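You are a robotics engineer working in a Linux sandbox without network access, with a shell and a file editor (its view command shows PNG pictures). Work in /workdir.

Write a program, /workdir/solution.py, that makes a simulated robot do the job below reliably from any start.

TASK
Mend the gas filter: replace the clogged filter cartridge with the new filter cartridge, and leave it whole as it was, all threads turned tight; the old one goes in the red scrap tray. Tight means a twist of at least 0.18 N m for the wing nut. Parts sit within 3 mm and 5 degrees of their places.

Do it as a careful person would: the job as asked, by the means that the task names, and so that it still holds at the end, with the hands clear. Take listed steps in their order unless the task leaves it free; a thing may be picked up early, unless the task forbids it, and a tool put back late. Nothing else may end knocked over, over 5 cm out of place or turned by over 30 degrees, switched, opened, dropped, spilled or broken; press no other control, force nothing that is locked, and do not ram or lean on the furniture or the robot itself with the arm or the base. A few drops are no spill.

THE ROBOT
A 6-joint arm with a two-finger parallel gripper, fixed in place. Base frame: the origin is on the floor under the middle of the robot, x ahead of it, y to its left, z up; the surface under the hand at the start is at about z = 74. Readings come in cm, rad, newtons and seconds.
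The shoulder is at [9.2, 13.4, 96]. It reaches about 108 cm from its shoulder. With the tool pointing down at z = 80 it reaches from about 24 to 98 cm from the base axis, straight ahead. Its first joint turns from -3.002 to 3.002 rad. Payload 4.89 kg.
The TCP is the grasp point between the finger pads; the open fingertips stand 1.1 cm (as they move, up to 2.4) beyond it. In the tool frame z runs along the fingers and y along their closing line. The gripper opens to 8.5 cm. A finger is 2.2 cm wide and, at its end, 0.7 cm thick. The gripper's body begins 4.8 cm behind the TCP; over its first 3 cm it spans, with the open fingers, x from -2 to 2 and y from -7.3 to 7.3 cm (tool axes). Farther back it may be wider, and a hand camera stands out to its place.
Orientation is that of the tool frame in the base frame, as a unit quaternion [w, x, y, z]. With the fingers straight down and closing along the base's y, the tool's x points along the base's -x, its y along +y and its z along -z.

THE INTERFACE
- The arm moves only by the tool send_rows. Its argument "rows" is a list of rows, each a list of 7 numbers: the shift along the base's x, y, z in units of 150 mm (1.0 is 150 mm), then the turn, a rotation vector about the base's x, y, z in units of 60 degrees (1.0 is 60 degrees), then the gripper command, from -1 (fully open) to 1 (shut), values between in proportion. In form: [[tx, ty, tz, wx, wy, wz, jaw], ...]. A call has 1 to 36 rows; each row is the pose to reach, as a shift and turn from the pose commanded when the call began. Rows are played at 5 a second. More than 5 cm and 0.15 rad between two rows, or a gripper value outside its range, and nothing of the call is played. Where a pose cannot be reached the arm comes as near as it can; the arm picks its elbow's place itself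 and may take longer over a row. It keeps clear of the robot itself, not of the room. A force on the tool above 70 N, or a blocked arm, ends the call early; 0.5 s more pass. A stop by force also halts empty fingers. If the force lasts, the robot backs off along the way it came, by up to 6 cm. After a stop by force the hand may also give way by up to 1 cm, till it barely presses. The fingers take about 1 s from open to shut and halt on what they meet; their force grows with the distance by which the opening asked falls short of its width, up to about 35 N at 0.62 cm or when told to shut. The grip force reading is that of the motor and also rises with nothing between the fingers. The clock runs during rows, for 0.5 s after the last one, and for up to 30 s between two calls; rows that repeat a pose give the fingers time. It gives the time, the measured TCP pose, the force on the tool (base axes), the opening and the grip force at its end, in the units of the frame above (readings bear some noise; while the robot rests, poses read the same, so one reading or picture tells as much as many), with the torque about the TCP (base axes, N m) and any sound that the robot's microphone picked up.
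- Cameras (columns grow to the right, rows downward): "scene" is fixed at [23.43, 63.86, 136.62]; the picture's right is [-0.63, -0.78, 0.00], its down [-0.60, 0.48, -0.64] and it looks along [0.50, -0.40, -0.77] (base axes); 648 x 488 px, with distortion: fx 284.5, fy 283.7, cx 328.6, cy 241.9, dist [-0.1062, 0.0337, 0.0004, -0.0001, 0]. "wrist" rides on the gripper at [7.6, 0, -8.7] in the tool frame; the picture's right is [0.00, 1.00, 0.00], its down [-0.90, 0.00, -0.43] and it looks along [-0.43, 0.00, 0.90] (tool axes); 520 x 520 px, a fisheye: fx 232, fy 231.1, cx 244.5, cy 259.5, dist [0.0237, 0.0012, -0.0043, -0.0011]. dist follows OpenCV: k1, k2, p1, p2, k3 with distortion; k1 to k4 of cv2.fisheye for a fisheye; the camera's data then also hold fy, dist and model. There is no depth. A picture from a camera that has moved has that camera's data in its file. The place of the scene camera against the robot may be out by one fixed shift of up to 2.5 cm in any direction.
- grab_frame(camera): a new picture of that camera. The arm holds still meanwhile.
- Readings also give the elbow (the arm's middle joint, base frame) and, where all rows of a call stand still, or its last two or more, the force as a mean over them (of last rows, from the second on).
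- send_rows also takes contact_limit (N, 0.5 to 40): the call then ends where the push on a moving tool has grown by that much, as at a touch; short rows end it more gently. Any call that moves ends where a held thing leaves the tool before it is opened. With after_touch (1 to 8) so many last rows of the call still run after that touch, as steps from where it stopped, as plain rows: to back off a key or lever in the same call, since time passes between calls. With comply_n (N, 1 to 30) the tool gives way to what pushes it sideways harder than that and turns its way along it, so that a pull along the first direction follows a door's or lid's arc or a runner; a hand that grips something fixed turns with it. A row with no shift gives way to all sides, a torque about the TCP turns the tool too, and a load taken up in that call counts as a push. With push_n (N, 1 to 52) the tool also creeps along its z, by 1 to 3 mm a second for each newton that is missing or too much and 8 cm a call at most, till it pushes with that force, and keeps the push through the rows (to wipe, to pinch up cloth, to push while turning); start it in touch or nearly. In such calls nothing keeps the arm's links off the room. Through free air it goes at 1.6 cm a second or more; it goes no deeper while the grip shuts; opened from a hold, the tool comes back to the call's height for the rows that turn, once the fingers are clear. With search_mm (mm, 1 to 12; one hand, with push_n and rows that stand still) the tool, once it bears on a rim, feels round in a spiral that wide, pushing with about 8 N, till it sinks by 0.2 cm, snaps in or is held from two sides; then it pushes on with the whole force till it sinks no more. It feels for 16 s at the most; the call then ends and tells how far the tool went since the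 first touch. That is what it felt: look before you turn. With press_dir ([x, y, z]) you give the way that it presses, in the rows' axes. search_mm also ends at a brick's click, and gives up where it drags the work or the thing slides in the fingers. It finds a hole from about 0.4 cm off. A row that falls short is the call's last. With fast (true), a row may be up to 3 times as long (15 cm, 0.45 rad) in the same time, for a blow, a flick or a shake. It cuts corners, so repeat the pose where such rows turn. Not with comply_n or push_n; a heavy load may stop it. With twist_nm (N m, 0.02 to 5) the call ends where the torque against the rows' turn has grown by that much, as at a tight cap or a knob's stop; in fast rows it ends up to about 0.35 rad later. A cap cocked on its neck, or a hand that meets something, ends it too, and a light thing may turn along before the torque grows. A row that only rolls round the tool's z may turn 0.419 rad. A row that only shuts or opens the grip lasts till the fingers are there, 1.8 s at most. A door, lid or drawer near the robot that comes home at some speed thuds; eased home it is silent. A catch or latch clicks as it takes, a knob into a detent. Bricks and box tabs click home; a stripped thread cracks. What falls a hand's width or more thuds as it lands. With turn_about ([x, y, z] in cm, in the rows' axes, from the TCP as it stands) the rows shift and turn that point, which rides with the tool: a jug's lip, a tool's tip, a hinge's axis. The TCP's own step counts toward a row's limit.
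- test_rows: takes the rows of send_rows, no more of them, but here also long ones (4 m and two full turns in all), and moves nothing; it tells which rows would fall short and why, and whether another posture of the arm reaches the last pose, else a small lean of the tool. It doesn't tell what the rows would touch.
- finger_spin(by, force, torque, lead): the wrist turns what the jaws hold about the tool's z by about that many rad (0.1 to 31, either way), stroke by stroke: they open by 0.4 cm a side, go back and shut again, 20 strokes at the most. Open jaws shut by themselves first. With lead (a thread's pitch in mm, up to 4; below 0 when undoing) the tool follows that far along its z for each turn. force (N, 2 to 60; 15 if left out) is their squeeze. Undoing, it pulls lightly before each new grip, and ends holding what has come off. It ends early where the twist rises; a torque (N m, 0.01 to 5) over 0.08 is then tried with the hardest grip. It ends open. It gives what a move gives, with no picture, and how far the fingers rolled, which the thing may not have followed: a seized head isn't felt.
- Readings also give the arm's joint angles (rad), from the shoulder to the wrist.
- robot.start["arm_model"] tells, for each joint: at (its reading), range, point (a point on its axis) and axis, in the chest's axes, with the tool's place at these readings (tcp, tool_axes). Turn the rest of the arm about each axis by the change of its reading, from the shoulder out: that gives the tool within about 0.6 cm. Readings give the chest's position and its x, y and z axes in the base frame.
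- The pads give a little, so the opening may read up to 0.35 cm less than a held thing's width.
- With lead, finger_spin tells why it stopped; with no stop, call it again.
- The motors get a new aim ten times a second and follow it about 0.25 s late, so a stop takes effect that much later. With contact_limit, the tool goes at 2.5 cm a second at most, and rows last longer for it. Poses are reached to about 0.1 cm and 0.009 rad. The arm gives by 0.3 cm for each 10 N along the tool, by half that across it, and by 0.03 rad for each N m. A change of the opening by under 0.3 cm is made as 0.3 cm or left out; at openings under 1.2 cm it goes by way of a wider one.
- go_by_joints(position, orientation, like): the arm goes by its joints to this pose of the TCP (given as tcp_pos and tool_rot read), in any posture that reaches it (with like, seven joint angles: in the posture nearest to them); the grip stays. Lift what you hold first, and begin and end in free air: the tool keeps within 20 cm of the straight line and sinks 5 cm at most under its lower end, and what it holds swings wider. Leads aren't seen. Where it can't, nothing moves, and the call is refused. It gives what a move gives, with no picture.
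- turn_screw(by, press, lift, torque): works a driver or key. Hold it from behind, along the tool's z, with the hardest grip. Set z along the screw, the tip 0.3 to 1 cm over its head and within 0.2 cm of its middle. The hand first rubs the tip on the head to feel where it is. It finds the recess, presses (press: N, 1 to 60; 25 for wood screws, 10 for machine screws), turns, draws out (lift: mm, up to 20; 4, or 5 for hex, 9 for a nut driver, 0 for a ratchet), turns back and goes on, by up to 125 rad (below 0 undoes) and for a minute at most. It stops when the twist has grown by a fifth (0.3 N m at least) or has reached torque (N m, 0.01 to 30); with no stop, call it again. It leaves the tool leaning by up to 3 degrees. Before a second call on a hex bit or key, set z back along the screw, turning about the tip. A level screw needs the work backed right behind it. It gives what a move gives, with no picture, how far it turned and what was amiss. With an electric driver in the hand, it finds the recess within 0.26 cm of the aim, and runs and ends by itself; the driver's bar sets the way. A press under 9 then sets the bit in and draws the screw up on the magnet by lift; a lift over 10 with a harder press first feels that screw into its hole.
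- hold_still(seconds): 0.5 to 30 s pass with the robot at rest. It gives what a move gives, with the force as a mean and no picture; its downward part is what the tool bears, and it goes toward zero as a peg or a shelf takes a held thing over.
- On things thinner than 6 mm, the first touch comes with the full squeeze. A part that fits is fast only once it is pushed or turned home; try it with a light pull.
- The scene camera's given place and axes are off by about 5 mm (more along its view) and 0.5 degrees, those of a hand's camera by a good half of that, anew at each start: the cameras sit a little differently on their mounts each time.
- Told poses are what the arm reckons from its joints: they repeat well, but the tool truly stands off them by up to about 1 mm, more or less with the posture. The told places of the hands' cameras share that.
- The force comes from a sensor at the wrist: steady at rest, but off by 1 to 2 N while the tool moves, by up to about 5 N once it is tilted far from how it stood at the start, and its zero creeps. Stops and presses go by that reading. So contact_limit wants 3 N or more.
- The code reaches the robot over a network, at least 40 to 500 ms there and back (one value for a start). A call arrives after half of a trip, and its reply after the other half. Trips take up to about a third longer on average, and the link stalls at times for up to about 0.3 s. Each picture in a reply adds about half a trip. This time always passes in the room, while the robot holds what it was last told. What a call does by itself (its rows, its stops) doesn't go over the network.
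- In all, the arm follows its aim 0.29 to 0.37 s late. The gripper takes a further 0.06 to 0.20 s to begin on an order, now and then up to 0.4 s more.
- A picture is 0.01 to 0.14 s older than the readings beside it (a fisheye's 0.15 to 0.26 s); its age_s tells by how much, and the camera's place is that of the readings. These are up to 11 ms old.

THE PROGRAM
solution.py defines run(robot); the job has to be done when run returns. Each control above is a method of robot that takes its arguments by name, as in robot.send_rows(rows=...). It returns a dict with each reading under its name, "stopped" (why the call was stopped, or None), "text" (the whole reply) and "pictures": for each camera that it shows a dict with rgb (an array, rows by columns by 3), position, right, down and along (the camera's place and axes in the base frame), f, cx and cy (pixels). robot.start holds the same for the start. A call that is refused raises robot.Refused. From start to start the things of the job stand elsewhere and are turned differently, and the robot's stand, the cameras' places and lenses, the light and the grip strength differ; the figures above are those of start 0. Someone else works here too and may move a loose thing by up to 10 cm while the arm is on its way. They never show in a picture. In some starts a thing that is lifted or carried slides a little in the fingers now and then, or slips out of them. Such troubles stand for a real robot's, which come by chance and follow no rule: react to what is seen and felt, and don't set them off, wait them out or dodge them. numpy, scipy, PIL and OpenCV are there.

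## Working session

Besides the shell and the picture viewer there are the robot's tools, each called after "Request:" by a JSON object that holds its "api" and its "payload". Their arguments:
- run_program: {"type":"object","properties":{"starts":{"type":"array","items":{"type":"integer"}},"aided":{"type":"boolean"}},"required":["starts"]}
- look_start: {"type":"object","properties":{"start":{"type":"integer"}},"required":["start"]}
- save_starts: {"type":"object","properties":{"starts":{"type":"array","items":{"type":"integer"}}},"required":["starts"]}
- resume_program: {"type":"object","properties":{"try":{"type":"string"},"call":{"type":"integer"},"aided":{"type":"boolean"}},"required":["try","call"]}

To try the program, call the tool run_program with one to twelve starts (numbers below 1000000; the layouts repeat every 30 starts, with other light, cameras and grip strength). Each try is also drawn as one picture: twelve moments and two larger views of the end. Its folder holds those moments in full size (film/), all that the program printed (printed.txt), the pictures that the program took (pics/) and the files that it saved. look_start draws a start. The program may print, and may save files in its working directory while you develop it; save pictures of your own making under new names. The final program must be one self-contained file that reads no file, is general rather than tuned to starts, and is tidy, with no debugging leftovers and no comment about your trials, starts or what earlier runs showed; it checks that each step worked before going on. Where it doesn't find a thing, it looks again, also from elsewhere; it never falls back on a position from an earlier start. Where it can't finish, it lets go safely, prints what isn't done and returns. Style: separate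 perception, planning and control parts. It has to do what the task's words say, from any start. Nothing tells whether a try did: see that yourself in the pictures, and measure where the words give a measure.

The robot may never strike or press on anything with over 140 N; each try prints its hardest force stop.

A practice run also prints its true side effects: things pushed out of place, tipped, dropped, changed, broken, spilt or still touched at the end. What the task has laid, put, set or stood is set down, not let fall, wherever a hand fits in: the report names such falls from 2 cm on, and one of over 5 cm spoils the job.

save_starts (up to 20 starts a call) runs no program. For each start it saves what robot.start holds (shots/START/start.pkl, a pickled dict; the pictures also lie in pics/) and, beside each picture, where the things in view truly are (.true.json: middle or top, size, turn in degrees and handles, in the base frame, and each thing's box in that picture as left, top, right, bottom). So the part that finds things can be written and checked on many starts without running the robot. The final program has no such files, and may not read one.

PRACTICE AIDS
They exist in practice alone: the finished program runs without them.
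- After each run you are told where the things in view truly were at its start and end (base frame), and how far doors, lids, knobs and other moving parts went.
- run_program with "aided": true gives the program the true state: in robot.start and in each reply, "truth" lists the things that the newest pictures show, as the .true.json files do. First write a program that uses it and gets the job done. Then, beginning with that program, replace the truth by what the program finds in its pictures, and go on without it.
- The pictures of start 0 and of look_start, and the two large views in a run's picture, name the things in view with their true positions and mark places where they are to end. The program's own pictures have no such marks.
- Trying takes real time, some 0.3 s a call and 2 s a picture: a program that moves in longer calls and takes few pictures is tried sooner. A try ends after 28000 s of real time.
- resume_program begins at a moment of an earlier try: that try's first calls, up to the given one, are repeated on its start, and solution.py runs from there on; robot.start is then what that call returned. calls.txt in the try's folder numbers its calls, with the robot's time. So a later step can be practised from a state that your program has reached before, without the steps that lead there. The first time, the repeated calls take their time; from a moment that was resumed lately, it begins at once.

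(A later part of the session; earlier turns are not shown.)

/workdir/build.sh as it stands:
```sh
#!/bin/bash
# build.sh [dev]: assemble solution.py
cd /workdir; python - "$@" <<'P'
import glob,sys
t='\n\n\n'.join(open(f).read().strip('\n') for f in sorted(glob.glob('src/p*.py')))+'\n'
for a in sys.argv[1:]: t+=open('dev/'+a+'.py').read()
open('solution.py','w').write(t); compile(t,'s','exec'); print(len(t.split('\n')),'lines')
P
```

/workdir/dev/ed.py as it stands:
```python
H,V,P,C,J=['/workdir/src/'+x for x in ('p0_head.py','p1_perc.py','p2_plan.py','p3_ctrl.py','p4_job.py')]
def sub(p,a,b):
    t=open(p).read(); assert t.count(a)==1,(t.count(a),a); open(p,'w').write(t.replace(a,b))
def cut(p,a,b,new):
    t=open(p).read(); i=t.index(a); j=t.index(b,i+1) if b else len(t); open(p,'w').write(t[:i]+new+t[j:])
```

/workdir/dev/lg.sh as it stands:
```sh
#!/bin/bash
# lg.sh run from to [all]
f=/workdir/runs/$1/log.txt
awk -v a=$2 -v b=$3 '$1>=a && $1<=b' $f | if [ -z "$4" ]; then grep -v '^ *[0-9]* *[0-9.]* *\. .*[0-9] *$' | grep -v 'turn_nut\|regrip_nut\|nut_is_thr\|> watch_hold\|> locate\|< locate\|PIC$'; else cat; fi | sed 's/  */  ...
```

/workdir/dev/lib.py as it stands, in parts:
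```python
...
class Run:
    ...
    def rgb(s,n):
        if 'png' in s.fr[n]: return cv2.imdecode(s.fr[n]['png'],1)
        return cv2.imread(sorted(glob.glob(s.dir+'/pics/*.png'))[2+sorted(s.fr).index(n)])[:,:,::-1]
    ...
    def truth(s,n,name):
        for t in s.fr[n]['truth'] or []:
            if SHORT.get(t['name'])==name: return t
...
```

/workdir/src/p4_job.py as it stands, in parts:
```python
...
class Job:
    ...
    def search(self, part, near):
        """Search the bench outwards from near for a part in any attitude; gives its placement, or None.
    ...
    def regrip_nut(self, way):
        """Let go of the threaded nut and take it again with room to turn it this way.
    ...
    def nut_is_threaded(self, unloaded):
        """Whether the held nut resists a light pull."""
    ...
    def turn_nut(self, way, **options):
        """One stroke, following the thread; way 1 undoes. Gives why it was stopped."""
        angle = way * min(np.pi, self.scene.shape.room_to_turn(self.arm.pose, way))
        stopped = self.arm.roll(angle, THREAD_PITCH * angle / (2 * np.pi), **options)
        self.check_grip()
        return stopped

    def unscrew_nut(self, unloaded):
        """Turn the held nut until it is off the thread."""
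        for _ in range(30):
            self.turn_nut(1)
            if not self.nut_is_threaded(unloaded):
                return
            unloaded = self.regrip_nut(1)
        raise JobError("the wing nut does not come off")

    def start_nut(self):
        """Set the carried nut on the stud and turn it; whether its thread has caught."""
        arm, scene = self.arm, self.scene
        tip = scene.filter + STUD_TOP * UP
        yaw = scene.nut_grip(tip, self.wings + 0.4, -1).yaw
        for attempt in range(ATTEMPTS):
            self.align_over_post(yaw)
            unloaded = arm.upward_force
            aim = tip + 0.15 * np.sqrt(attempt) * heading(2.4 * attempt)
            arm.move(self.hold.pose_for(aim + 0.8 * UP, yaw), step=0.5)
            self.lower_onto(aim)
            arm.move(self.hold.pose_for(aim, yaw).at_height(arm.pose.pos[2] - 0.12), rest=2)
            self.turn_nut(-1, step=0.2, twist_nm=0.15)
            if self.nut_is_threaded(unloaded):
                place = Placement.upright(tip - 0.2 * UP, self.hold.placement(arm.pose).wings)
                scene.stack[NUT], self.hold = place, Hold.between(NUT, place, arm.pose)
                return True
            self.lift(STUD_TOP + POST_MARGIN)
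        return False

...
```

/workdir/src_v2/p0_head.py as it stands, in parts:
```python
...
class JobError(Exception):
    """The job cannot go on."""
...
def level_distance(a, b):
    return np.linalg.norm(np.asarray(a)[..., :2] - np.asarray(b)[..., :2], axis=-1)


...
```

Request:
{"api": "run_program", "payload": {"starts": [88,235,2,3,4,7], "aided": true}}

```text
start 88: the program ran to its end; ended at 667 s after 325 calls; force stops 0; side effects: none; picture: runs/034_start88/film.png
truly, at the start (base frame, cm): new filter cartridge middle [65.8, -29.0, 76.2], turned -141.0 degrees; filter bowl middle [54.5, -30.0, 81.3], turned -90.0 degrees; wing nut middle [54.5, -30.0, 85.4], turned -90.0 degrees; scrap top [60.6, -52.3, 74.4], turned -65.0 degrees
truly, at the end (base frame, cm): filter bowl middle [54.5, -30.0, 81.3], turned -107.0 degrees; wing nut middle [54.5, -30.0, 85.4], turned -101.0 degrees; clogged filter cartridge middle [61.1, -52.5, 76.6], turned -60.0 degrees; scrap top [60.6, -52.3, 74.4], turned -65.0 degrees; red scrap tray middle [60.6, -52.3, 75.5], turned -65.0 degrees; filter leaflet middle [83.8, -31.2, 87.3], turned -82.0 degrees
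The filter is mended.

start 235: the program ran to its end; ended at 685 s after 365 calls; force stops 1, the hardest at 76 N; side effects: none; picture: runs/034_start235/film.png
truly, at the start (base frame, cm): new filter cartridge middle [71.7, 63.1, 76.2], turned -56.0 degrees; filter bowl middle [54.5, 45.0, 81.3], turned -90.0 degrees; wing nut middle [54.5, 45.0, 85.4], turned -90.0 degrees; scrap top [53.3, 16.8, 74.4], turned -120.0 degrees
truly, at the end (base frame, cm): filter bowl middle [54.5, 45.0, 81.3], turned -101.0 degrees; wing nut middle [54.5, 45.0, 85.4], turned 78.0 degrees; clogged filter cartridge middle [53.6, 17.0, 76.6], turned -136.0 degrees; scrap top [53.3, 16.8, 74.4], turned -120.0 degrees; red scrap tray middle [53.3, 16.8, 75.5], turned -120.0 degrees; filter leaflet middle [79.1, 32.2, 87.3], turned -81.0 degrees
The filter is mended.

start 2: the program ran to its end; ended at 1014 s after 441 calls; force stops 0; side effects: none; picture: runs/034_start2/film.png
truly, at the start (base frame, cm): new filter cartridge middle [67.8, 55.4, 76.2], turned -106.0 degrees; filter bowl middle [59.5, 50.0, 81.3], turned -90.0 degrees; wing nut middle [59.5, 50.0, 85.4], turned -90.0 degrees; scrap top [54.9, 23.9, 74.4], turned -55.0 degrees
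truly, at the end (base frame, cm): filter bowl middle [59.5, 50.0, 81.3], turned -89.0 degrees; wing nut middle [59.5, 50.0, 85.4], turned 77.0 degrees; clogged filter cartridge middle [55.0, 24.0, 76.6], turned -90.0 degrees; scrap top [54.9, 23.9, 74.4], turned -55.0 degrees; red scrap tray middle [54.9, 23.9, 75.5], turned -55.0 degrees; filter leaflet middle [84.4, 51.2, 87.3], turned -82.0 degrees
The filter is mended.

start 3: the program ran to its end; ended at 677 s after 323 calls; force stops 0; side effects: none; picture: runs/034_start3/film.png
truly, at the start (base frame, cm): new filter cartridge middle [61.2, 56.8, 76.2], turned 87.0 degrees; filter bowl middle [54.5, 45.0, 81.3], turned -90.0 degrees; wing nut middle [54.5, 45.0, 85.4], turned -90.0 degrees; scrap top [58.8, 18.6, 74.4], turned -107.0 degrees; red scrap tray middle [58.8, 18.6, 75.5], turned -107.0 degrees
truly, at the end (base frame, cm): filter bowl middle [54.5, 45.0, 81.3], turned -97.0 degrees; wing nut middle [54.5, 45.0, 85.4], turned -102.0 degrees; clogged filter cartridge middle [59.0, 18.0, 76.6], turned -120.0 degrees; scrap top [58.8, 18.6, 74.4], turned -107.0 degrees; red scrap tray middle [58.8, 18.6, 75.5], turned -107.0 degrees; ear defenders middle [90.0, -7.0, 78.1], turned -60.0 degrees
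The filter is mended.

start 4: the program ran to its end; ended at 700 s after 326 calls; force stops 0; side effects: none; picture: runs/034_start4/film.png
truly, at the start (base frame, cm): new filter cartridge middle [44.0, 62.5, 76.2], turned 175.0 degrees; filter bowl middle [59.5, 50.0, 81.3], turned -90.0 degrees; wing nut middle [59.5, 50.0, 85.4], turned -90.0 degrees; scrap top [48.3, 34.0, 74.4], turned -100.0 degrees
truly, at the end (base frame, cm): filter bowl middle [59.5, 50.0, 81.3], turned -101.0 degrees; wing nut middle [59.5, 50.0, 85.4], turned 79.0 degrees; clogged filter cartridge middle [48.6, 34.5, 76.6], turned -120.0 degrees; scrap top [48.3, 34.0, 74.4], turned -100.0 degrees; red scrap tray middle [48.3, 34.0, 75.5], turned -100.0 degrees; filter leaflet middle [78.2, 61.5, 87.3], turned -90.0 degrees
The filter is mended.

start 7: the program ran to its end; ended at 607 s after 321 calls; force stops 0; side effects: none; picture: runs/034_start7/film.png
truly, at the start (base frame, cm): new filter cartridge middle [49.4, 68.9, 76.2], turned 167.0 degrees; filter bowl middle [59.5, 55.0, 81.3], turned -90.0 degrees; wing nut middle [59.5, 55.0, 85.4], turned -90.0 degrees; scrap top [49.8, 36.2, 74.4], turned -70.0 degrees; red scrap tray middle [49.8, 36.2, 75.5], turned -70.0 degrees
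truly, at the end (base frame, cm): filter bowl middle [59.5, 55.0, 81.3], turned -105.0 degrees; wing nut middle [59.5, 55.0, 85.4], turned -100.0 degrees; clogged filter cartridge middle [50.1, 35.9, 76.6], turned -90.0 degrees; scrap top [49.8, 36.2, 74.4], turned -70.0 degrees; red scrap tray middle [49.8, 36.2, 75.5], turned -70.0 degrees
The filter is mended.
```

```bash
cd /workdir && dev/py dev/ev.py 034 16 | cut -c1-260; n=$(grep -m1 'passed its limit' runs/034_start235/log.txt | awk '{print $1}'); dev/lg.sh 034_start235 $((n-14)) $((n+4)) a | grep -v 'PIC *$' | cut -c1-165
```

```text
2 : 113 SLIP nut/park 113 letgo found[t0/0 r12 z1.1] 196 SLIP new/post 196 letgo found[t0/0 r10 z2.2] 234 feel 287 SLIP nut/_nut 287 letgo found[t0/0 r7 z1.1] fetch found[t0/0 r12 z1.1] | ['441', '1013.3'] The filter is mended.
3 :  | ['323', '675.8'] The filter is mended.
4 : 214 feel | ['326', '699.7'] The filter is mended.
7 :  | ['321', '606.9'] The filter is mended.
88 :  | ['325', '666.8'] The filter is mended.
235 : 104 SLIP nut/park 104 letgo onpost 118 letgo onpost | ['365', '685.2'] The filter is mended.
 104 188.9 . 4 contact [54.48 45.03 89.42] y115 F [0.01 -0.13 0.74] T -0.03 w 0.51 g 0.9 STOP stopped in row 4: the held thing left the tool; the commanded pose is n
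 104 188.9 ! lift PartLost 
 104 188.9 ! pick_from_post PartLost 
 104 188.9 > let_go
 104 188.9 > release
 105 189.9 . 1 [54.5 45.01 89.41] y115 F [-0.09 0.14 0.14] T -0.01 w 1.16 g 0.1 
 106 191.5 . 1 [54.5 45.01 89.42] y115 F [-0.01 -0.1 -0.17] T -0.01 w 5.61 g 0.0 
 107 192.9 . 3 [54.5 45.01 89.42] y115 F [0.0 -0.11 -0.19] T -0.01 w 5.61 g 0.2 
 107 192.9 > recover nut
 107 192.9 > find nut [54.48 45.03 89.42]
 107 192.9 > find_on_filter nut
 108 195.2 . 8 [57.18 43.85 90.19] y157 F [-0.23 0.33 -0.03] T 0.0 w 8.53 g 0.1 
 109 195.2 PIC bowl[54.5 45.0 81.4] y-90 t0 nut[54.5 45.0 86.1] y-78 t0
 110 199.8 . 18 [52.2 42.96 90.21] y43 F [0.28 0.26 0.01] T 0.0 w 8.53 g 0.0 
 112 204.3 . 18 [53.53 47.81 90.17] y-72 F [-0.11 0.01 0.15] T 0.0 w 8.53 g 0.0 
 113 204.3 = fit_on_post (V109,V111,V113) nut -> (Pl([54.50 45.01 85.06] w0),0.81)
 113 204.3 = wing_angle (V109,V111,V113) -> (1.82,0.60)
 113 204.3 < find_on_filter Pl([54.46 44.97 85.06] w104)
 113 204.3 < find Pl([54.46 44.97 85.06] w104)
 113 204.3 > pick_from_post nut
 114 206.4 . 5 [54.44 44.97 91.14] y-53 F [-0.04 -0.04 -0.01] T 0.0 w 5.61 g 0.1 
 115 209.6 . 12 contact [54.45 44.99 87.61] y-53 F [0.21 -0.03 0.14] T 0.02 w 5.61 g 0.1 
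 115 209.6 > take_hold nut Pl([54.46 44.97 85.06] w104)
 116 211.8 . 3 [54.48 45.01 87.62] y-53 F [1.17 0.79 0.34] T -0.01 w 1.67 g 34.1 
 117 211.8 = wing_angle (V117) -> (1.82,0.68)
 117 211.8 = fit_height V117 nut -> ([54.46 44.97 84.98],0.71)
 117 211.8 < take_hold H([-0.02 -0.04 2.56] l-0.1 w23)
 117 211.8 > unscrew_nut 0.14
 117 211.8 > turn_nut 1
 118 213.8 . 8 [55.77 46.3 88.0] y52 F [0.2 0.4 0.5] T -0.04 w 0.24 g 0.1 STOP stopped in row 7: the force on the tool passed its limit at 76 N (the readings are fro
 118 213.8 ! turn_nut PartLost 
 118 213.8 ! unscrew_nut PartLost 
 118 213.8 ! pick_from_post PartLost 
 118 213.8 > let_go
 118 213.8 > release
 119 214.7 . 1 [55.85 46.29 88.03] y50 F [0.49 0.53 -0.43] T 0.01 w 0.92 g 0.0 
 120 216.4 . 1 [55.8 46.31 88.05] y50 F [1.6 0.22 -0.63] T -0.01 w 5.64 g 0.1 
 121 217.8 . 3 [55.81 46.3 88.06] y50 F [0.06 0.14 -0.28] T 0.0 w 5.64 g 0.1 
 121 217.8 > recover nut
 121 217.8 > find nut [55.77 46.30 88.00]
 121 217.8 > find_on_filter nut
 122 222.0 . 17 [57.25 43.83 90.22] y155 F [-0.12 0.25 0.06] T 0.0 w 8.53 g 0.0 
```

```bash
cd /workdir && dev/lg.sh 034_start235 96 104 a | grep -v 'PIC *$' | cut -c1-150; dev/lg.sh 034_start235 123 140 a | grep -v 'PIC *$' | cut -c1-150 | head -24; dev/py - <<'P'
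from lib import *
R=Run('034_start235')
for n in (117,123): print(R.fr[n]['last']['joint angles'],R.fr[n]['last']["joints allow a turn about the tool's z of"])
P
```

```text
 96 174.2 . 2 [54.45 45.07 87.61] y115 F [-1.7 2.1 -0.1] T 0.01 w 1.67 g 35.0 
 96 174.2 < nut_is_threaded True
 96 174.2 > regrip_nut 1
 97 175.8 . 1 [54.52 45.02 87.61] y115 F [-0.38 0.43 -0.25] T 0.0 w 5.61 g 0.0 
 98 178.1 . 8 [54.52 45.03 87.61] y-65 F [0.0 0.4 0.0] T -0.01 w 5.61 g 0.1 
 99 179.5 . 3 [54.52 45.03 87.61] y-65 F [0.0 0.37 0.07] T -0.01 w 5.61 g 0.0 
 100 181.6 . 3 [54.51 45.02 87.61] y-65 F [-0.39 0.16 0.16] T 0.0 w 1.67 g 42.8 
 100 181.6 < regrip_nut 0.07
 100 181.6 > turn_nut 1
 101 184.1 . 8 [54.46 45.01 87.66] y115 F [-1.3 2.2 0.6] T 0.0 w 1.67 g 42.5 
 101 184.1 > nut_is_threaded 0.07
 102 185.8 . 5 [54.48 45.03 87.97] y115 F [0.05 0.37 -0.33] T 0.0 w 1.67 g 42.8 
 103 187.6 . 5 contact [54.47 45.02 88.62] y115 F [0.2 0.0 -0.5] T -0.02 w 1.67 g 42.4 
 103 187.6 < nut_is_threaded False
 103 187.6 > lift 12.70
 104 188.9 . 4 contact [54.48 45.03 89.42] y115 F [0.01 -0.13 0.74] T -0.03 w 0.51 g 0.9 STOP stopped in row 4: the held thing left the tool; the comm
 104 188.9 ! lift PartLost 
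 104 188.9 ! pick_from_post PartLost 
 104 188.9 > let_go
 104 188.9 > release
 123 222.0 PIC nut[54.5 45.0 86.1] y-60 t0
 124 226.5 . 18 [52.26 42.91 90.22] y41 F [0.26 0.28 0.35] T 0.0 w 8.53 g 0.0 
 126 231.1 . 18 [53.49 47.85 90.25] y-74 F [0.33 -0.09 0.0] T 0.01 w 8.53 g 0.1 
 127 231.1 = fit_on_post (V123,V125,V127) nut -> (Pl([54.50 45.01 85.06] w0),0.86)
 127 231.1 = wing_angle (V123,V125,V127) -> (2.09,0.58)
 127 231.1 < find_on_filter Pl([54.46 44.97 85.06] w120)
 127 231.1 < find Pl([54.46 44.97 85.06] w120)
 127 231.1 > pick_from_post nut
 128 233.8 . 7 [54.44 44.95 91.14] y-40 F [-0.01 0.26 0.01] T 0.0 w 5.64 g 0.1 
 129 236.9 . 12 contact [54.47 44.98 87.73] y-40 F [0.15 0.06 0.38] T 0.02 w 5.64 g 0.1 
 129 236.9 > take_hold nut Pl([54.46 44.97 85.06] w120)
 130 239.1 . 3 [54.5 45.02 87.74] y-40 F [1.14 1.13 0.49] T 0.04 w 1.67 g 39.8 
 131 239.1 PIC nut[54.5 45.0 86.1] y-61 t0
 131 239.1 = wing_angle (V131) -> (2.09,0.66)
 131 239.1 = fit_height V131 nut -> ([54.46 44.97 85.06],0.67)
 131 239.1 < take_hold H([-0.02 -0.06 2.68] l-0.5 w20)
 131 239.1 > unscrew_nut 0.38
 131 239.1 > turn_nut 1
 132 241.6 . 8 [54.47 44.94 87.75] y140 F [-0.4 0.2 0.2] T 0.0 w 1.84 g 43.0 
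 132 241.6 > nut_is_threaded 0.38
 133 243.3 . 5 [54.45 44.94 88.1] y140 F [0.05 0.08 -0.31] T -0.01 w 1.84 g 42.9 
 134 245.2 . 5 contact [54.46 44.91 88.75] y140 F [0.0 0.1 -0.2] T -0.01 w 1.84 g 42.7 
 134 245.2 < nut_is_threaded False
 134 245.2 > lift 12.70
[0.545, 0.531, 0.0, 1.599, 2.133, 1.571, 1.477] [1.571, -4.538]
[0.511, 0.527, 0.0, 1.532, 2.065, 1.578, -2.199] [5.236, -0.873]
```

```bash
cd /workdir && dev/py - <<'P'
from ed import *
cut(J,'    def unscrew_nut(','    def start_nut(','''    def unscrew_nut(self, unloaded):
        """Turn the held nut until it is off the thread; one that only lies on the stud is not turned."""
        if not self.nut_is_threaded(unloaded):
            return
        for _ in range(30):
            self.turn_nut(1)
            if not self.nut_is_threaded(unloaded):
                return
            unloaded = self.regrip_nut(1)
        raise JobError("the wing nut does not come off")

''')
P
cat > dev/margins.py <<'P'
from lib import *
for d in sorted(sum([glob.glob('/workdir/runs/%s_*'%g) for g in sys.argv[1:]],[])):
    R=Run(d.split('/')[-1]); t='\n'.join(R.log); ws=[n for n in R.fr if R.fr[n]['cam']=='wrist']
    q=lambda pat:[float(x) for x in re.findall(pat,t)]
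    bp=q(r'= best_place .*,(\S+)\) '); rs=q(r'= refine_standing .*,(\S+)\) '); fh=q(r'= fit_height .*,(\S+)\) ')
    tr=R.truth(max(R.fr),'nut') or R.truth(ws[1],'nut')
    print(R.start,'level %d'%np.median(R.rgb(ws[3])),'place',np.round(sorted(bp)[:3],2),'refine',np.percentile(rs,[0,10,50]).round(2),'height',np.percentile(fh,[0,10,50]).round(2),'agree',re.findall(r'= calibrate .*,(\d+)\) ',t),'leaf',not re.search(r'find_leaflet.*None',t),'err %.2f'%level_distance(R.filter,tr['centre']))
P
dev/py dev/margins.py 034; ./build.sh logger
```

```text
2 level 12 place [0.66 0.67 0.68] refine [0.69 0.74 0.83] height [0.62 0.66 0.71] agree ['6'] leaf True err 0.09
235 level 49 place [0.65 0.67 0.69] refine [0.75 0.79 0.92] height [0.61 0.67 0.72] agree ['6'] leaf True err 0.05
3 level 11 place [0.59 0.63 0.63] refine [0.75 0.82 0.88] height [0.65 0.69 0.73] agree ['6'] leaf True err 0.03
4 level 10 place [0.59 0.61 0.74] refine [0.69 0.81 0.88] height [0.66 0.7  0.74] agree ['6'] leaf True err 0.03
7 level 7 place [0.61 0.61 0.74] refine [0.66 0.75 0.83] height [0.65 0.67 0.72] agree ['6'] leaf True err 0.10
88 level 40 place [0.46 0.62 0.74] refine [0.67 0.72 0.87] height [0.58 0.61 0.67] agree ['5'] leaf True err 0.07
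2111 lines
```

```bash
cd /workdir; ls; ls src dev; cat build.sh; wc -l src/*.py; ls tries 2>/dev/null | tail
```

```text
build.sh
dev
dump.py
mont.py
pics
runs
shots
solution.py
src
src_v1
src_v2
start0
dev:
ba.pkl
ba.py
base.py
cal.pkl
cfg.py
degrade.py
e1.py
e2.py
e3.py
e4.py
e5.py
e6.py
e7.py
e8.py
e9.py
ed.py
ev.py
fe.py
geo.py
inject.py
lay.py
lg.sh
lib.py
logger.py
margins.py
meas.py
nocomp.py
py
slips.py
sv.py
t1.py
t10.py
t11.py
t12.py
t13.py
t14.py
t2.py
t3.py
t4.py
t5.py
t6.py
t7.py
t8.py
t9.py
t_col.py
t_post.py
t_shots.py
t_sil.py
view.py

src:
p0_head.py
p1_perc.py
p2_plan.py
p3_ctrl.py
p4_job.py
#!/bin/bash
# build.sh [dev]: assemble solution.py
cd /workdir; python - "$@" <<'P'
import glob,sys
t='\n\n\n'.join(open(f).read().strip('\n') for f in sorted(glob.glob('src/p*.py')))+'\n'
for a in sys.argv[1:]: t+=open('dev/'+a+'.py').read()
open('solution.py','w').write(t); compile(t,'s','exec'); print(len(t.split('\n')),'lines')
P
  256 src/p0_head.py
  578 src/p1_perc.py
  409 src/p2_plan.py
  122 src/p3_ctrl.py
  663 src/p4_job.py
 2028 total
```

```bash
cd /workdir; ./build.sh logger; cat src/p0_head.py
```

```text
2111 lines
"""Replace the clogged cartridge of the gas filter with the new one.

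The filter is a stack on a centre post: cartridge, swarf catcher ring, bowl, wing nut.
The stack is taken down, the old cartridge is set in the scrap tray, and the stack is
built up again round the new one. A part that leaves the fingers is looked for, stood
upright if it has fallen over, and taken again.

Units are cm, rad, N and N m, in the base frame unless said otherwise.
"""
from contextlib import suppress
from dataclasses import dataclass, replace
from functools import cached_property
from itertools import product

import cv2
import numpy as np
from scipy.optimize import least_squares
from scipy.spatial.transform import Rotation

# ======================================================================================
# The things of the job
# ======================================================================================

UP = np.array([0.0, 0.0, 1.0])
BENCH, GREY, BRASS, RED = range(4)      # colour classes

BENCH_Z = 74.0
STUD_TOP = 11.2                         # heights are above the bench
VALVE_RADIUS = 7.7
VALVE_BLOCKS = ((0.0, 12.4, 8.0, 0.6),  # plate, body, coil, pipe: middle, length, width, height
                (0.0, 6.4, 6.4, 4.7), (5.4, 4.4, 3.2, 4.0), (-4.6, 2.8, 1.4, 3.1))
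TRAY_SIZE, TRAY_FLOOR = (14.0, 11.0, 3.0), 0.4
LEAFLET_SIZE = (42.0, 19.3, 26.5)
THREAD_PITCH = 0.125
WING_OUTLINE = ((0.8, 0.3), (1.45, 0.6), (2.0, 1.1), (2.2, 1.6), (2.1, 2.05), (1.7, 2.2), (1.15, 1.85), (0.8, 1.2))
WING_SPAN, WING_HEIGHT = 4.4, 2.2
FLAT_ANGLE = np.pi / 8                  # between the nut's wings and a flat of its hub
FINGER_WIDTH = 2.2
STANDING_TILT = 0.55                    # a part set down with less tilt settles upright


@dataclass(frozen=True)
class Part:
    """A round part; heights are above its own underside."""
    name: str
    radius: float
    height: float
    bore: float         # radius of the hole in its top
    seat: float         # height of its underside above the bench, when in the filter
    width: float        # between the finger pads
    tips: float         # height of the fingertips when it is gripped
    top: tuple          # colour classes of its top and of its flank
    flank: tuple
    arcs: tuple         # edges that show well: (radius, height, "near" or "far" half)
    wings: tuple = ()

    @cached_property
    def pieces(self):
        """The corners of the convex pieces that it is made of."""
        body = cylinder(np.zeros(3), self.radius, self.height)
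        wings = [np.array([(side * r, y, z) for r, z in self.wings for y in (-0.18, 0.18)])
                 for side in (1, -1) if self.wings]
        if self.height > self.radius or wings:
            return [body, *wings]
        walls = np.stack([body, cylinder(np.zeros(3), self.bore, self.height)]).reshape(4, -1, 3)
        return [np.roll(walls, -k, 1)[:, :3].reshape(-1, 3) for k in range(0, walls.shape[1], 2)]

    @cached_property
    def corners(self):
        return np.concatenate(self.pieces)

    @cached_property
    def middle(self):
        return self.corners[:, 2].max() / 2 * UP

    @cached_property
    def extent(self):
        """The radius of a ball round its middle that holds it."""
        return float(np.linalg.norm(self.corners - self.middle, axis=1).max())


NUT = Part("wing nut", 0.88, 1.1, 0.42, 10.32, 1.66, 0.2, (GREY, BRASS), (),
           ((0.81, 1.14, "far"), (0.87, 0.02, "near"), (0.37, 1.21, "far"), (0.37, 1.16, "near")), WING_OUTLINE)
BOWL = Part("filter bowl", 2.7, 5.9, 0.47, 4.42, 5.4, 2.6, (BRASS,), (GREY, BRASS),
            ((2.65, 5.72, "far"), (2.63, 5.82, "near"), (2.72, 0.07, "near"),
             (0.39, 5.96, "near"), (0.4, 5.68, "far")))
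RING = Part("swarf catcher ring", 1.5, 1.0, 0.75, 8.8, 3.0, 0.15, (GREY,), (GREY,),
            ((1.45, 1.03, "far"), (1.5, 0.12, "near"), (0.69, 0.95, "near"), (0.68, 0.93, "far")))
NEW_CARTRIDGE = Part("new filter cartridge", 1.9, 4.4, 0.75, 4.4, 3.75, 1.5, (GREY,), (BRASS,),
                     ((1.86, 4.45, "far"), (1.89, 4.24, "near"), (1.88, 0.07, "near"),
                      (0.71, 4.43, "near"), (0.68, 4.2, "far")))
OLD_CARTRIDGE = replace(NEW_CARTRIDGE, name="clogged filter cartridge", flank=(GREY, BRASS))


@dataclass(frozen=True)
class Placement:
    """Where a part is: the middle of its underside, and its axes; a nut's wings lie along the first."""
    foot: np.ndarray
    axes: np.ndarray

    @classmethod
    def upright(cls, foot, wings=0.0):
        return cls(foot, Rotation.from_rotvec(wings * UP).as_matrix())

    @property
    def axis(self):
        return self.axes[:, 2]

    @property
    def wings(self):
        return direction(self.axes[:, 0])

    @property
    def tilt(self):
        return float(np.arccos(np.clip(self.axis[2], -1, 1)))

    def carry(self, points):
        """Points of the part's own frame, as they lie in this placement."""
        return self.foot + points @ self.axes.T

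    def shifted(self, shift):
        return replace(self, foot=self.foot + shift)

    def end_for_end(self, part):
        """The part in the same room, the other way round."""
        return Placement(self.carry(part.height * UP), self.axes * [1.0, -1.0, -1.0])

    def underside(self, part):
        """The point below the part's middle that is level with its lowest corner."""
        return point(self.carry(part.middle), self.carry(part.corners)[:, 2].min())


@dataclass(frozen=True)
class Pose:
    """A pose of the tool: it faces along yaw, camera behind, fingers tipped forward by lean."""
    pos: np.ndarray
    yaw: float
    lean: float = 0.0

    @cached_property
    def axes(self):
        turn = Rotation.from_euler("ZY", [self.yaw, -self.lean]).as_matrix()
        return turn * [-1.0, 1.0, -1.0]

    def at_height(self, z):
        return replace(self, pos=point(self.pos, z))

    def shifted(self, shift):
        return replace(self, pos=self.pos + shift)

    def towards(self, other, share):
        return Pose(self.pos + share * (other.pos - self.pos),
                    self.yaw + share * (other.yaw - self.yaw),
                    self.lean + share * (other.lean - self.lean))

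    def steps_to(self, other, step, turn_step):
        """Evenly spaced poses up to other, at most step and turn_step apart."""
        turn = np.hypot(other.yaw - self.yaw, other.lean - self.lean)
        shares = even_shares(max(np.linalg.norm(other.pos - self.pos) / step, turn / turn_step))
        return [self.towards(other, float(share)) for share in shares[:, 0]]


@dataclass(frozen=True)
class Hold:
    """How a part sits between the finger pads."""
    part: Part
    inside: Placement   # in the tool frame
    lean: float         # the tool's lean at which the part is to be set down

    @classmethod
    def between(cls, part, place, pose):
        """The hold that a tool at pose has on a part at place."""
        return cls(part, Placement((place.foot - pose.pos) @ pose.axes, pose.axes.T @ place.axes), pose.lean)

    def placement(self, pose):
        return Placement(pose.pos + pose.axes @ self.inside.foot, pose.axes @ self.inside.axes)

    @property
    def stands(self):
        """Whether the part will come to stand upright when it is set down."""
        return self.placement(Pose(UP, 0.0, self.lean)).tilt < STANDING_TILT

    def underside(self, pose):
        return self.placement(pose).underside(self.part)

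    def pose_for(self, foot, yaw):
        """The tool's pose that has the part's underside at foot."""
        pose = Pose(foot, yaw, self.lean)
        return pose.shifted(foot - self.underside(pose))

    def sunk(self, distance):
        """The hold after the part has slid down along its axis."""
        return replace(self, inside=self.inside.shifted(-distance * self.inside.axis))


class JobError(Exception):
    """The job cannot go on."""


class NoWay(JobError):
    """The hand cannot get to where it is wanted."""


class PartLost(Exception):
    """The part is not where it was thought to be."""


def point(xy, z):
    return np.array([xy[0], xy[1], z], float)


def heading(angle):
    """Level unit vectors at these angles."""
    return np.stack([np.cos(angle), np.sin(angle), np.zeros_like(angle, float)], -1)


def direction(vector):
    return float(np.arctan2(vector[1], vector[0]))


def unit(vectors):
    return vectors / np.maximum(np.linalg.norm(vectors, axis=-1, keepdims=True), 1e-9)


def level_distance(a, b):
    return np.linalg.norm(np.asarray(a)[..., :2] - np.asarray(b)[..., :2], axis=-1)


def wrap(angle, period=2 * np.pi):
    return (angle + period / 2) % period - period / 2


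def even_shares(steps):
    """A column of shares that rise evenly to 1, in at least so many steps."""
    count = max(1, int(np.ceil(steps)))
    return np.arange(1, count + 1)[:, None] / count


def cylinder(foot, radius, height):
    rim = foot + radius * heading(np.linspace(0, 2 * np.pi, 16, endpoint=False))
    return np.concatenate([rim, rim + height * UP])


def block(foot, turn, middle, length, width, height):
    """The corners of a block that stands on the line through foot, its middle this far along it."""
    corners = product((middle - length / 2, middle + length / 2), (-width / 2, width / 2), (0.0, height))
    return Placement.upright(foot, turn).carry(np.array(list(corners)))


def valve_pieces(foot, turn):
    return [block(foot, turn, *sizes) for sizes in VALVE_BLOCKS]


def fingertip_reach(opening):
    """How far the fingertips stand beyond the TCP; they swing on parallel links."""
    return np.sqrt(5.715 ** 2 - (opening / 2 - 0.45) ** 2) - 3.3
```

```bash
cd /workdir; cat src/p3_ctrl.py; sed -n 1,330p src/p4_job.py
```

```text
# ======================================================================================
# Control
# ======================================================================================

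ROW_SHIFT, ROW_TURN, ROWS_PER_CALL = 15.0, np.radians(60), 36
TOUCH = 4.0     # the push, in N, that counts as a contact


class Arm:
    """Moves the arm and fingers, and keeps track of the pose that was last commanded."""

    def __init__(self, robot):
        self.robot = robot
        self.reading = robot.start
        self.opening = FULL_OPENING
        self.resync()

    # ---- Readings --------------------------------------------------------------------

    @property
    def tool_axes(self):
        return Rotation.from_quat(np.roll(self.reading["tool_rot"], -1)).as_matrix()

    @property
    def measured(self):
        axes, joints = self.tool_axes, self.reading["joint angles"]
        rough = joints[0] - joints[-1]
        yaw = rough + wrap(np.arctan2(-axes[0, 1], axes[1, 1]) - rough)
        return Pose(np.array(self.reading["tcp_pos"], float), float(yaw), float(np.arctan2(-axes[2, 0], -axes[2, 2])))

    @property
    def upward_force(self):
        return self.reading.get("mean force", self.reading["force"])[2]

    @property
    def twist(self):
        """Torque against tightening."""
        return self.reading["ft_torque"][2]

    @property
    def width(self):
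        return self.reading["width"]

    @property
    def gripping(self):
        return self.width > self.opening + 0.3 and self.reading["gripper_force"] > 6

    def resync(self):
        self.pose, self.axes = self.measured, self.tool_axes

    # ---- Moves; each gives why it was stopped, or None -------------------------------

    def send(self, shifts, turns, **options):
        jaw = float(np.clip(1 - 2 * self.opening / FULL_OPENING, -1, 1))
        rows = [[*map(float, shift / ROW_SHIFT), *map(float, turn / ROW_TURN), jaw]
                for shift, turn in zip(shifts, turns)]
        self.reading = self.robot.send_rows(rows=rows, **options)
        return self.reading["stopped"] or ("out of reach" if "out of reach" in self.reading["text"] else None)

    def straighten(self):
        """Take out any sideways tilt that a stop has left the tool with."""
        tilt = Rotation.from_matrix(self.pose.axes @ self.axes.T).as_rotvec()
        if np.linalg.norm(tilt) > 0.02:
            shares = even_shares(np.linalg.norm(tilt) / 0.1)
            self.send(shares * np.zeros(3), shares * tilt)
            self.axes = self.pose.axes

    def play(self, poses, **options):
        self.straighten()
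        while poses:
            count = next((k for k, pose in enumerate(poses) if k == ROWS_PER_CALL
                          or abs(pose.yaw - self.pose.yaw) > 2.9), len(poses))
            batch, poses = poses[:count], poses[count:]
            stopped = self.send([pose.pos - self.pose.pos for pose in batch],
                                [Rotation.from_matrix(pose.axes @ self.axes.T).as_rotvec() for pose in batch],
                                **options)
            if stopped:
                self.resync()
                return stopped
            self.pose, self.axes = batch[-1], batch[-1].axes
        return None

    def move(self, *corners, step=3.0, rest=0, **options):
        """Straight lines through the corners, step cm a row; then rest rows of standing still."""
        poses = [self.pose]
        for corner in corners:
            poses += poses[-1].steps_to(corner, step, 0.125)
        return self.play(poses[1:] + poses[-1:] * rest, **options)

    def roll(self, angle, rise=0.0, step=0.4, **options):
        """Turn about the vertical through the TCP."""
        shares = even_shares(abs(angle) / step)
        stopped = self.send(shares * rise * UP, shares * angle * UP, **options)
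        if stopped:
            self.resync()
        else:
            self.pose = replace(self.pose.shifted(rise * UP), yaw=self.pose.yaw + angle)
            self.axes = Rotation.from_rotvec(angle * UP).as_matrix() @ self.axes
        return stopped

    def rest(self, rows=3):
        if self.send(np.zeros((rows, 3)), np.zeros((rows, 3))):
            self.resync()

    def set_opening(self, opening, rows=1):
        self.opening = opening
        self.rest(rows)

    def close_on(self, part):
        """Grip firmly; whether the part is then squarely between the pads."""
        self.set_opening(part.width - 1.0, rows=3)
        return self.gripping and abs(self.width - part.width) < 0.4

    def feel_for_hole(self, push):
        """Spiral on a rim until the held part sinks onto the post."""
        self.send(np.zeros((2, 3)), np.zeros((2, 3)), push_n=push, search_mm=5, press_dir=[0.0, 0.0, -1.0])
        self.resync()

    def picture(self, camera):
        return self.robot.grab_frame(camera=camera)["pictures"][camera]


# ======================================================================================
# The job
# ======================================================================================

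ATTEMPTS = 4
POST_MARGIN = 1.5       # between a carried part and the top of the stud
SEAT_TOLERANCE = 0.25
FINAL_TWIST = 0.33


class Job:
    def __init__(self, robot):
        self.robot = robot
        self.arm = Arm(robot)
        self.scene = Scene(ArmShape(robot.start))
        self.mount_error = np.zeros(3)
        self.wings = 0.0            # line of the nut's wings as the filter was found
        self.hold = None            # how the carried part sits
        self.sight_error = None     # how much too high the camera sees it; None if it is not upright
        self.lost_at = None         # where a part was last known to be
        self.tried_grips = []
        self.guesses = []           # places at which a lost part was only half seen
        self.moved_aside = set()

    # ---- Looking and getting about ---------------------------------------------------

    def look(self):
        view = View(self.arm.picture("wrist"), (self.arm.measured.pos, self.arm.tool_axes), self.arm.width)
        view.correct(self.mount_error)
        return view

    def travel(self, goal):
        """Go to a pose through free air, with or without a part."""
        arm = self.arm
        for _ in range(3):
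            corners = self.scene.route(arm.pose, goal, max(arm.width, arm.opening), self.hold)
            stopped = arm.move(*corners, step=2.5 if self.hold else 3.5, rest=2)
            self.check_grip()
            if not stopped:
                return
            arm.move(arm.pose.shifted(3.0 * UP), step=1.0)
        raise JobError(f"the arm was stopped: {stopped}")

    def look_from(self, pose):
        self.travel(pose)
        return self.look()

    def look_round(self, place, height):
        """Views of place from several sides."""
        poses = self.scene.viewpoints(place, height)
        if poses and abs(poses[-1].yaw - self.arm.pose.yaw) < abs(poses[0].yaw - self.arm.pose.yaw):
            poses.reverse()
        self.arm.opening, views = FULL_OPENING, []
        for pose in poses:
            with suppress(NoWay):
                views.append(self.look_from(pose))
        return views

    def rise(self):
        """Straight up, until the open fingers are clear."""
        self.arm.move(self.scene.headroom(self.arm.pose, FULL_OPENING), step=1.5, rest=2)

    # ---- Survey ----------------------------------------------------------------------

    def spot_tray(self):
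        """The rough place of the tray, which shows from afar and is close to the filter."""
        def views():
            yield View(self.robot.start["pictures"]["scene"])
            yield self.look()
            for yaw in (1.2, -1.2):
                yield self.look_from(replace(self.arm.pose, yaw=yaw, lean=0.3))
                yield View(self.arm.picture("scene"))

        for view in views():
            tray = find_tray(view, point([40, 0], BENCH_Z), 90, 1.0)
            if tray:
                return tray[0]
        raise JobError("the scrap tray was not found")

    def survey(self):
        """Find the filter, the tray, the leaflet, the new cartridge and the bare bench."""
        scene, views = self.scene, []
        self.arm.move(self.arm.pose.at_height(max(self.arm.pose.pos[2], OVERLOOK_Z)))
        tray = self.spot_tray()
        for side, turn in ((0, 0), (12, 1.0), (-12, -1.0)):
            views.append(self.look_from(scene.overlook(tray, side, turn)))
            foot, score = best_place(views, filter_score, tray, 45, 0.7, 8.0 * UP)
            if score > 0.45:
                break
        if score < 0.3:
            raise JobError("the filter was not found")
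        nearer = np.sign((tray - foot) @ heading(scene.shape.bearing(foot) + np.pi / 2))
        for side, turn in ((0, 0), (-12 * nearer, -0.7 * nearer)):
            views.append(self.look_from(scene.overlook(foot, side, turn)))
        scene.assume_closed(best_place(views[-2:], filter_score, foot, 4, 0.25, 8.0 * UP)[0])
        scene.tray = find_tray(views[0], tray, 20, 0.5) or (tray, 0.0)
        scene.leaflet = find_leaflet(views, scene.filter)
        scene.bench = BenchMap(scene.filter, views)
        scene.note_strange_things()
        place = self.locate(NEW_CARTRIDGE, views, scene.filter, 45) or self.search(NEW_CARTRIDGE, scene.filter)
        if place is None:
            raise JobError("the new filter cartridge was not found")
        scene.loose[NEW_CARTRIDGE] = place
        scene.note_strange_things()

    def measure_filter(self):
        """Find the filter's axis, the nut's wings, the valve's turn and the wrist camera's mount error."""
        scene, views = self.scene, []
        for twist in (0.0, -0.6):
            views += [self.look_from(pose) for pose in scene.filter_viewpoints(twist)]
            mount_error, foot, agreeing = calibrate(views, scene.seat(BOWL))
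            wings, contrast = wing_angle(views, point(foot, BENCH_Z + NUT.seat), BRASS)
            if agreeing >= 4 and contrast > 0.3:
                self.mount_error, self.wings = mount_error, wings
                scene.assume_closed(point(foot, BENCH_Z), wings)
                scene.valve_turn = find_valve_turn(views, scene.filter)
                return
        raise JobError("the filter could not be measured")

    # ---- Finding parts ---------------------------------------------------------------

    def locate(self, part, views, middle, reach):
        """Roughly where the views show the part standing on the bench near middle, or None."""
        others = [place.foot for other, place in self.scene.loose.items() if other is not part]

        def free(feet):
            gaps = [level_distance(feet, foot) for foot in others]
            return np.min(gaps + [level_distance(feet, self.scene.filter) - 2.0], 0) > 2.5

        foot, score = best_place(views, lambda views, feet: standing_score(views, part, feet),
                                 point(middle, BENCH_Z), reach, min(0.4, part.radius / 5),
                                 np.array([(part.radius + part.bore) / 2, 0.0, part.height]), free)
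        return Placement.upright(foot) if score > 0.35 else None

    def confirm(self, part, view, foot):
        """The placement of the part if the view shows it standing close to foot, or None."""
        foot, quality = refine_standing(view, part, foot, 0.8)
        wings, contrast = wing_angle([view], foot, BENCH) if part is NUT else (0.0, 1.0)
        return Placement.upright(foot, wings) if quality > 0.6 and contrast > 0.45 else None

    def find_on_filter(self, part):
        """Where the part is on the post, or the nut on the bowl's top; None if it is not there."""
        seat = self.scene.seat(part)
        views = self.look_round(self.scene.filter + STUD_TOP * UP, 5.0)
        place, quality = fit_on_post(views, part, seat)
        if quality > 0.65 and place.tilt < 0.1 and level_distance(place.foot, seat) < 0.25:
            foot = point(seat, place.foot[2]) if place.foot[2] > seat[2] + SEAT_TOLERANCE else seat
            return Placement.upright(foot, wing_angle(views, foot, BRASS)[0] if part is NUT else 0.0)
        if part is NUT:
            known, top = self.scene.pieces(), cylinder(seat, BOWL.radius, 0.0)
            for spot in likely_spots(views, part, seat, 6.0, known, top, count=1):
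                place, match = fit_silhouette(views, part, spot, known, top)
                return place if match > 0.55 else None
        return place if quality > 0.6 and part is not NUT else None

    def examine(self, part, spot, views):
        """The placement of the part that best explains what shows at spot, and how sure that is; 1 is enough."""
        scene = self.scene
        if not scene.is_familiar(spot):
            place, match = fit_silhouette(views, part, spot, scene.pieces())
            if match < 0.6 or not scene.supports(part, place):
                return None, 0.0
        views = self.look_round(spot, 9.0) or views
        for other, there in scene.loose.items():
            if level_distance(there.foot, spot) < 12.0:
                found = (self.confirm(other, view, there.foot) for view in views)
                scene.loose[other] = next(filter(None, found), there)
        place, match = fit_silhouette(views, part, spot, scene.pieces())
        if not scene.supports(part, place):
            return None, 0.0
        return place, match / 0.55 if scene.is_familiar(place.underside(part)) else float(match > 0.75)

    def search(self, part, near):
        """Search the bench outwards from near for a part in any attitude; gives its placement, or None.

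        Where nothing shows plainly, the best half-hidden sighting is given; but no place more than twice.
        """
        scene, visited, examined, sightings = self.scene, [], [], []
        for count in range(16):
            middle = scene.next_lookout(near, visited if count > 1 else [])
            if middle is None:
                break
            visited.append(middle)
            views = self.look_round(middle, 20.0)
            scene.bench.add(views)
            for spot in likely_spots(views, part, middle, 22.0, scene.pieces()) if views else ():
                if all(level_distance(spot, other) > 2.0 for other in examined):
                    examined.append(spot)
                    place, sureness = self.examine(part, spot, views)
                    if sureness >= 1.0:
                        return place
                    if sureness > 0.45 and sum(level_distance(place.foot, old) < 3.0 for old in self.guesses) < 2:
                        sightings.append((sureness - 0.2 * (scene.beyond_tray(place.foot) < 0), place))
        if not sightings or len(self.guesses) > ATTEMPTS:
            return None
        place = max(sightings, key=lambda sighting: sighting[0])[1]
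        self.guesses.append(place.foot)
        return place

    def right_way_round(self, place):
        """The placement of a fallen bowl, turned end for end if its closed end is the other one."""
        for end in (place, place.end_for_end(BOWL)):
            pose = self.scene.viewpoint_of_top(BOWL, end)
            if pose:
                return end if hole_contrast(self.look_from(pose), end) > 0.25 else end.end_for_end(BOWL)
        return place

    def find(self, part, near):
        """Find a part wherever it has got to from near."""
        for _ in range(2):
            place = self.find_on_filter(part) if level_distance(near, self.scene.filter) < 10.0 else None
            if place:
                return place
            place = self.search(part, near)
            if place:
                return self.right_way_round(place) if part is BOWL else place
            near = self.scene.filter
        raise JobError(f"the {part.name} was not found")

    # ---- Gripping --------------------------------------------------------------------

    def check_grip(self):
        if self.hold and not self.arm.gripping:
            raise PartLost

    def take_hold(self, part, place):
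        """Close on the part that stands at place and note how it sits."""
        arm, foot = self.arm, place.foot
        if not arm.close_on(part):
            raise PartLost
        view, wings = self.look(), place.wings
        if part in self.scene.loose:
            foot, _ = refine_standing(view, part, foot, 0.3)
        if part is NUT:
            wings = wing_angle([view], foot, BENCH if part in self.scene.loose else BRASS)[0]
        self.hold = Hold.between(part, Placement.upright(foot, wings), arm.measured)
        self.sight_error = fit_height(view, part, foot, -0.24, 0.24)[0][2] - foot[2]

    def watch_hold(self):
        """Look whether the carried part has slid down in the fingers."""
        self.check_grip()
        if self.sight_error is not None:
            expected = self.hold.placement(self.arm.measured).foot + self.sight_error * UP
            foot, score = fit_height(self.look(), self.hold.part, expected, -1.6, 0.8)
            if score > 0.4 and abs(expected[2] - foot[2]) > 0.13:
                self.hold = self.hold.sunk(expected[2] - foot[2])

    def lift(self, height):
        """Raise the held part until its underside is this far above the bench."""
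        self.scene.loose.pop(self.hold.part, None)
        self.scene.stack.pop(self.hold.part, None)
        for _ in range(3):
            missing = BENCH_Z + height - self.hold.underside(self.arm.pose)[2]
            if missing < 0.3:
                return
            stopped = self.arm.move(self.arm.pose.shifted(missing * UP), step=0.6, rest=2, contact_limit=15)
            self.check_grip()
            if stopped:
                raise PartLost
            self.watch_hold()

    def release(self):
        """Open the fingers gently and draw them away upwards."""
        arm, width = self.arm, self.arm.width
        opening = min(FULL_OPENING, max(width + 1.6, WING_SPAN + 1.2 if self.hold and self.hold.part is NUT else 0))
        self.hold = None
        arm.set_opening(min(opening, width + 0.6))
        arm.set_opening(opening)
        self.rise()

    def let_go(self):
        """Free the hand wherever it is; what it still holds is first lowered until it touches."""
        arm = self.arm
        if arm.gripping:
            arm.move(arm.pose.at_height(BENCH_Z + 1.5), step=0.4, contact_limit=TOUCH)
        self.release()

    def pick_from_bench(self, part):
        arm, scene = self.arm, self.scene
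        for _ in range(ATTEMPTS):
            expected = scene.loose[part]
            pose = scene.choose_grip(part, expected)
            if pose is None:
                break
            arm.opening = FULL_OPENING
            view = self.look_from(scene.headroom(pose.shifted((HOVER_HEIGHT - part.tips) * UP), FULL_OPENING))
            place = self.confirm(part, view, (self.locate(part, [view], expected.foot, 13) or expected).foot)
            if place is None:
                break
            scene.loose[part] = place
            if level_distance(place.foot, expected.foot) < 1.5:
                if self.descend_round(part, place):
                    self.take_hold(part, scene.loose[part])
                    self.lift(HOVER_HEIGHT)
                    return
                self.rise()
        raise PartLost

    def descend_round(self, part, place):
        """Bring the open fingers down round a part; whether it then stands between them."""
        arm = self.arm
        pose = self.scene.choose_grip(part, place)
        if pose is None:
            raise PartLost
        arm.opening = approach_opening(part)
        self.travel(self.scene.headroom(pose.shifted((HOVER_HEIGHT - part.tips) * UP), arm.opening))
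        if arm.move(pose, step=0.5, rest=2, contact_limit=TOUCH + 1):
            return False
        seen = self.confirm(part, self.look(), place.foot)
        if seen is None:
            return False
        self.scene.loose[part] = seen
        if part is NUT and abs(wrap(seen.wings - place.wings, np.pi)) > 0.3:
            return False
        arm.move(pose.shifted(seen.foot - place.foot), step=0.3)
        return True

    def pick_from_post(self, part):
        arm, scene, place = self.arm, self.scene, self.scene.stack[part]
        if part is NUT:
            pose = scene.nut_grip(place.foot, place.wings, 1)
        else:
            pose = grip_pose(part, place.foot, scene.shape.bearing(scene.filter))
        arm.opening = approach_opening(part)
        self.travel(pose.at_height(max(pose.pos[2], BENCH_Z + STUD_TOP) + 3.5))
        if arm.move(pose, step=0.4, rest=3, contact_limit=TOUCH + 1):
            raise PartLost
        unloaded = arm.upward_force
        self.take_hold(part, place)
        if part is NUT:
```

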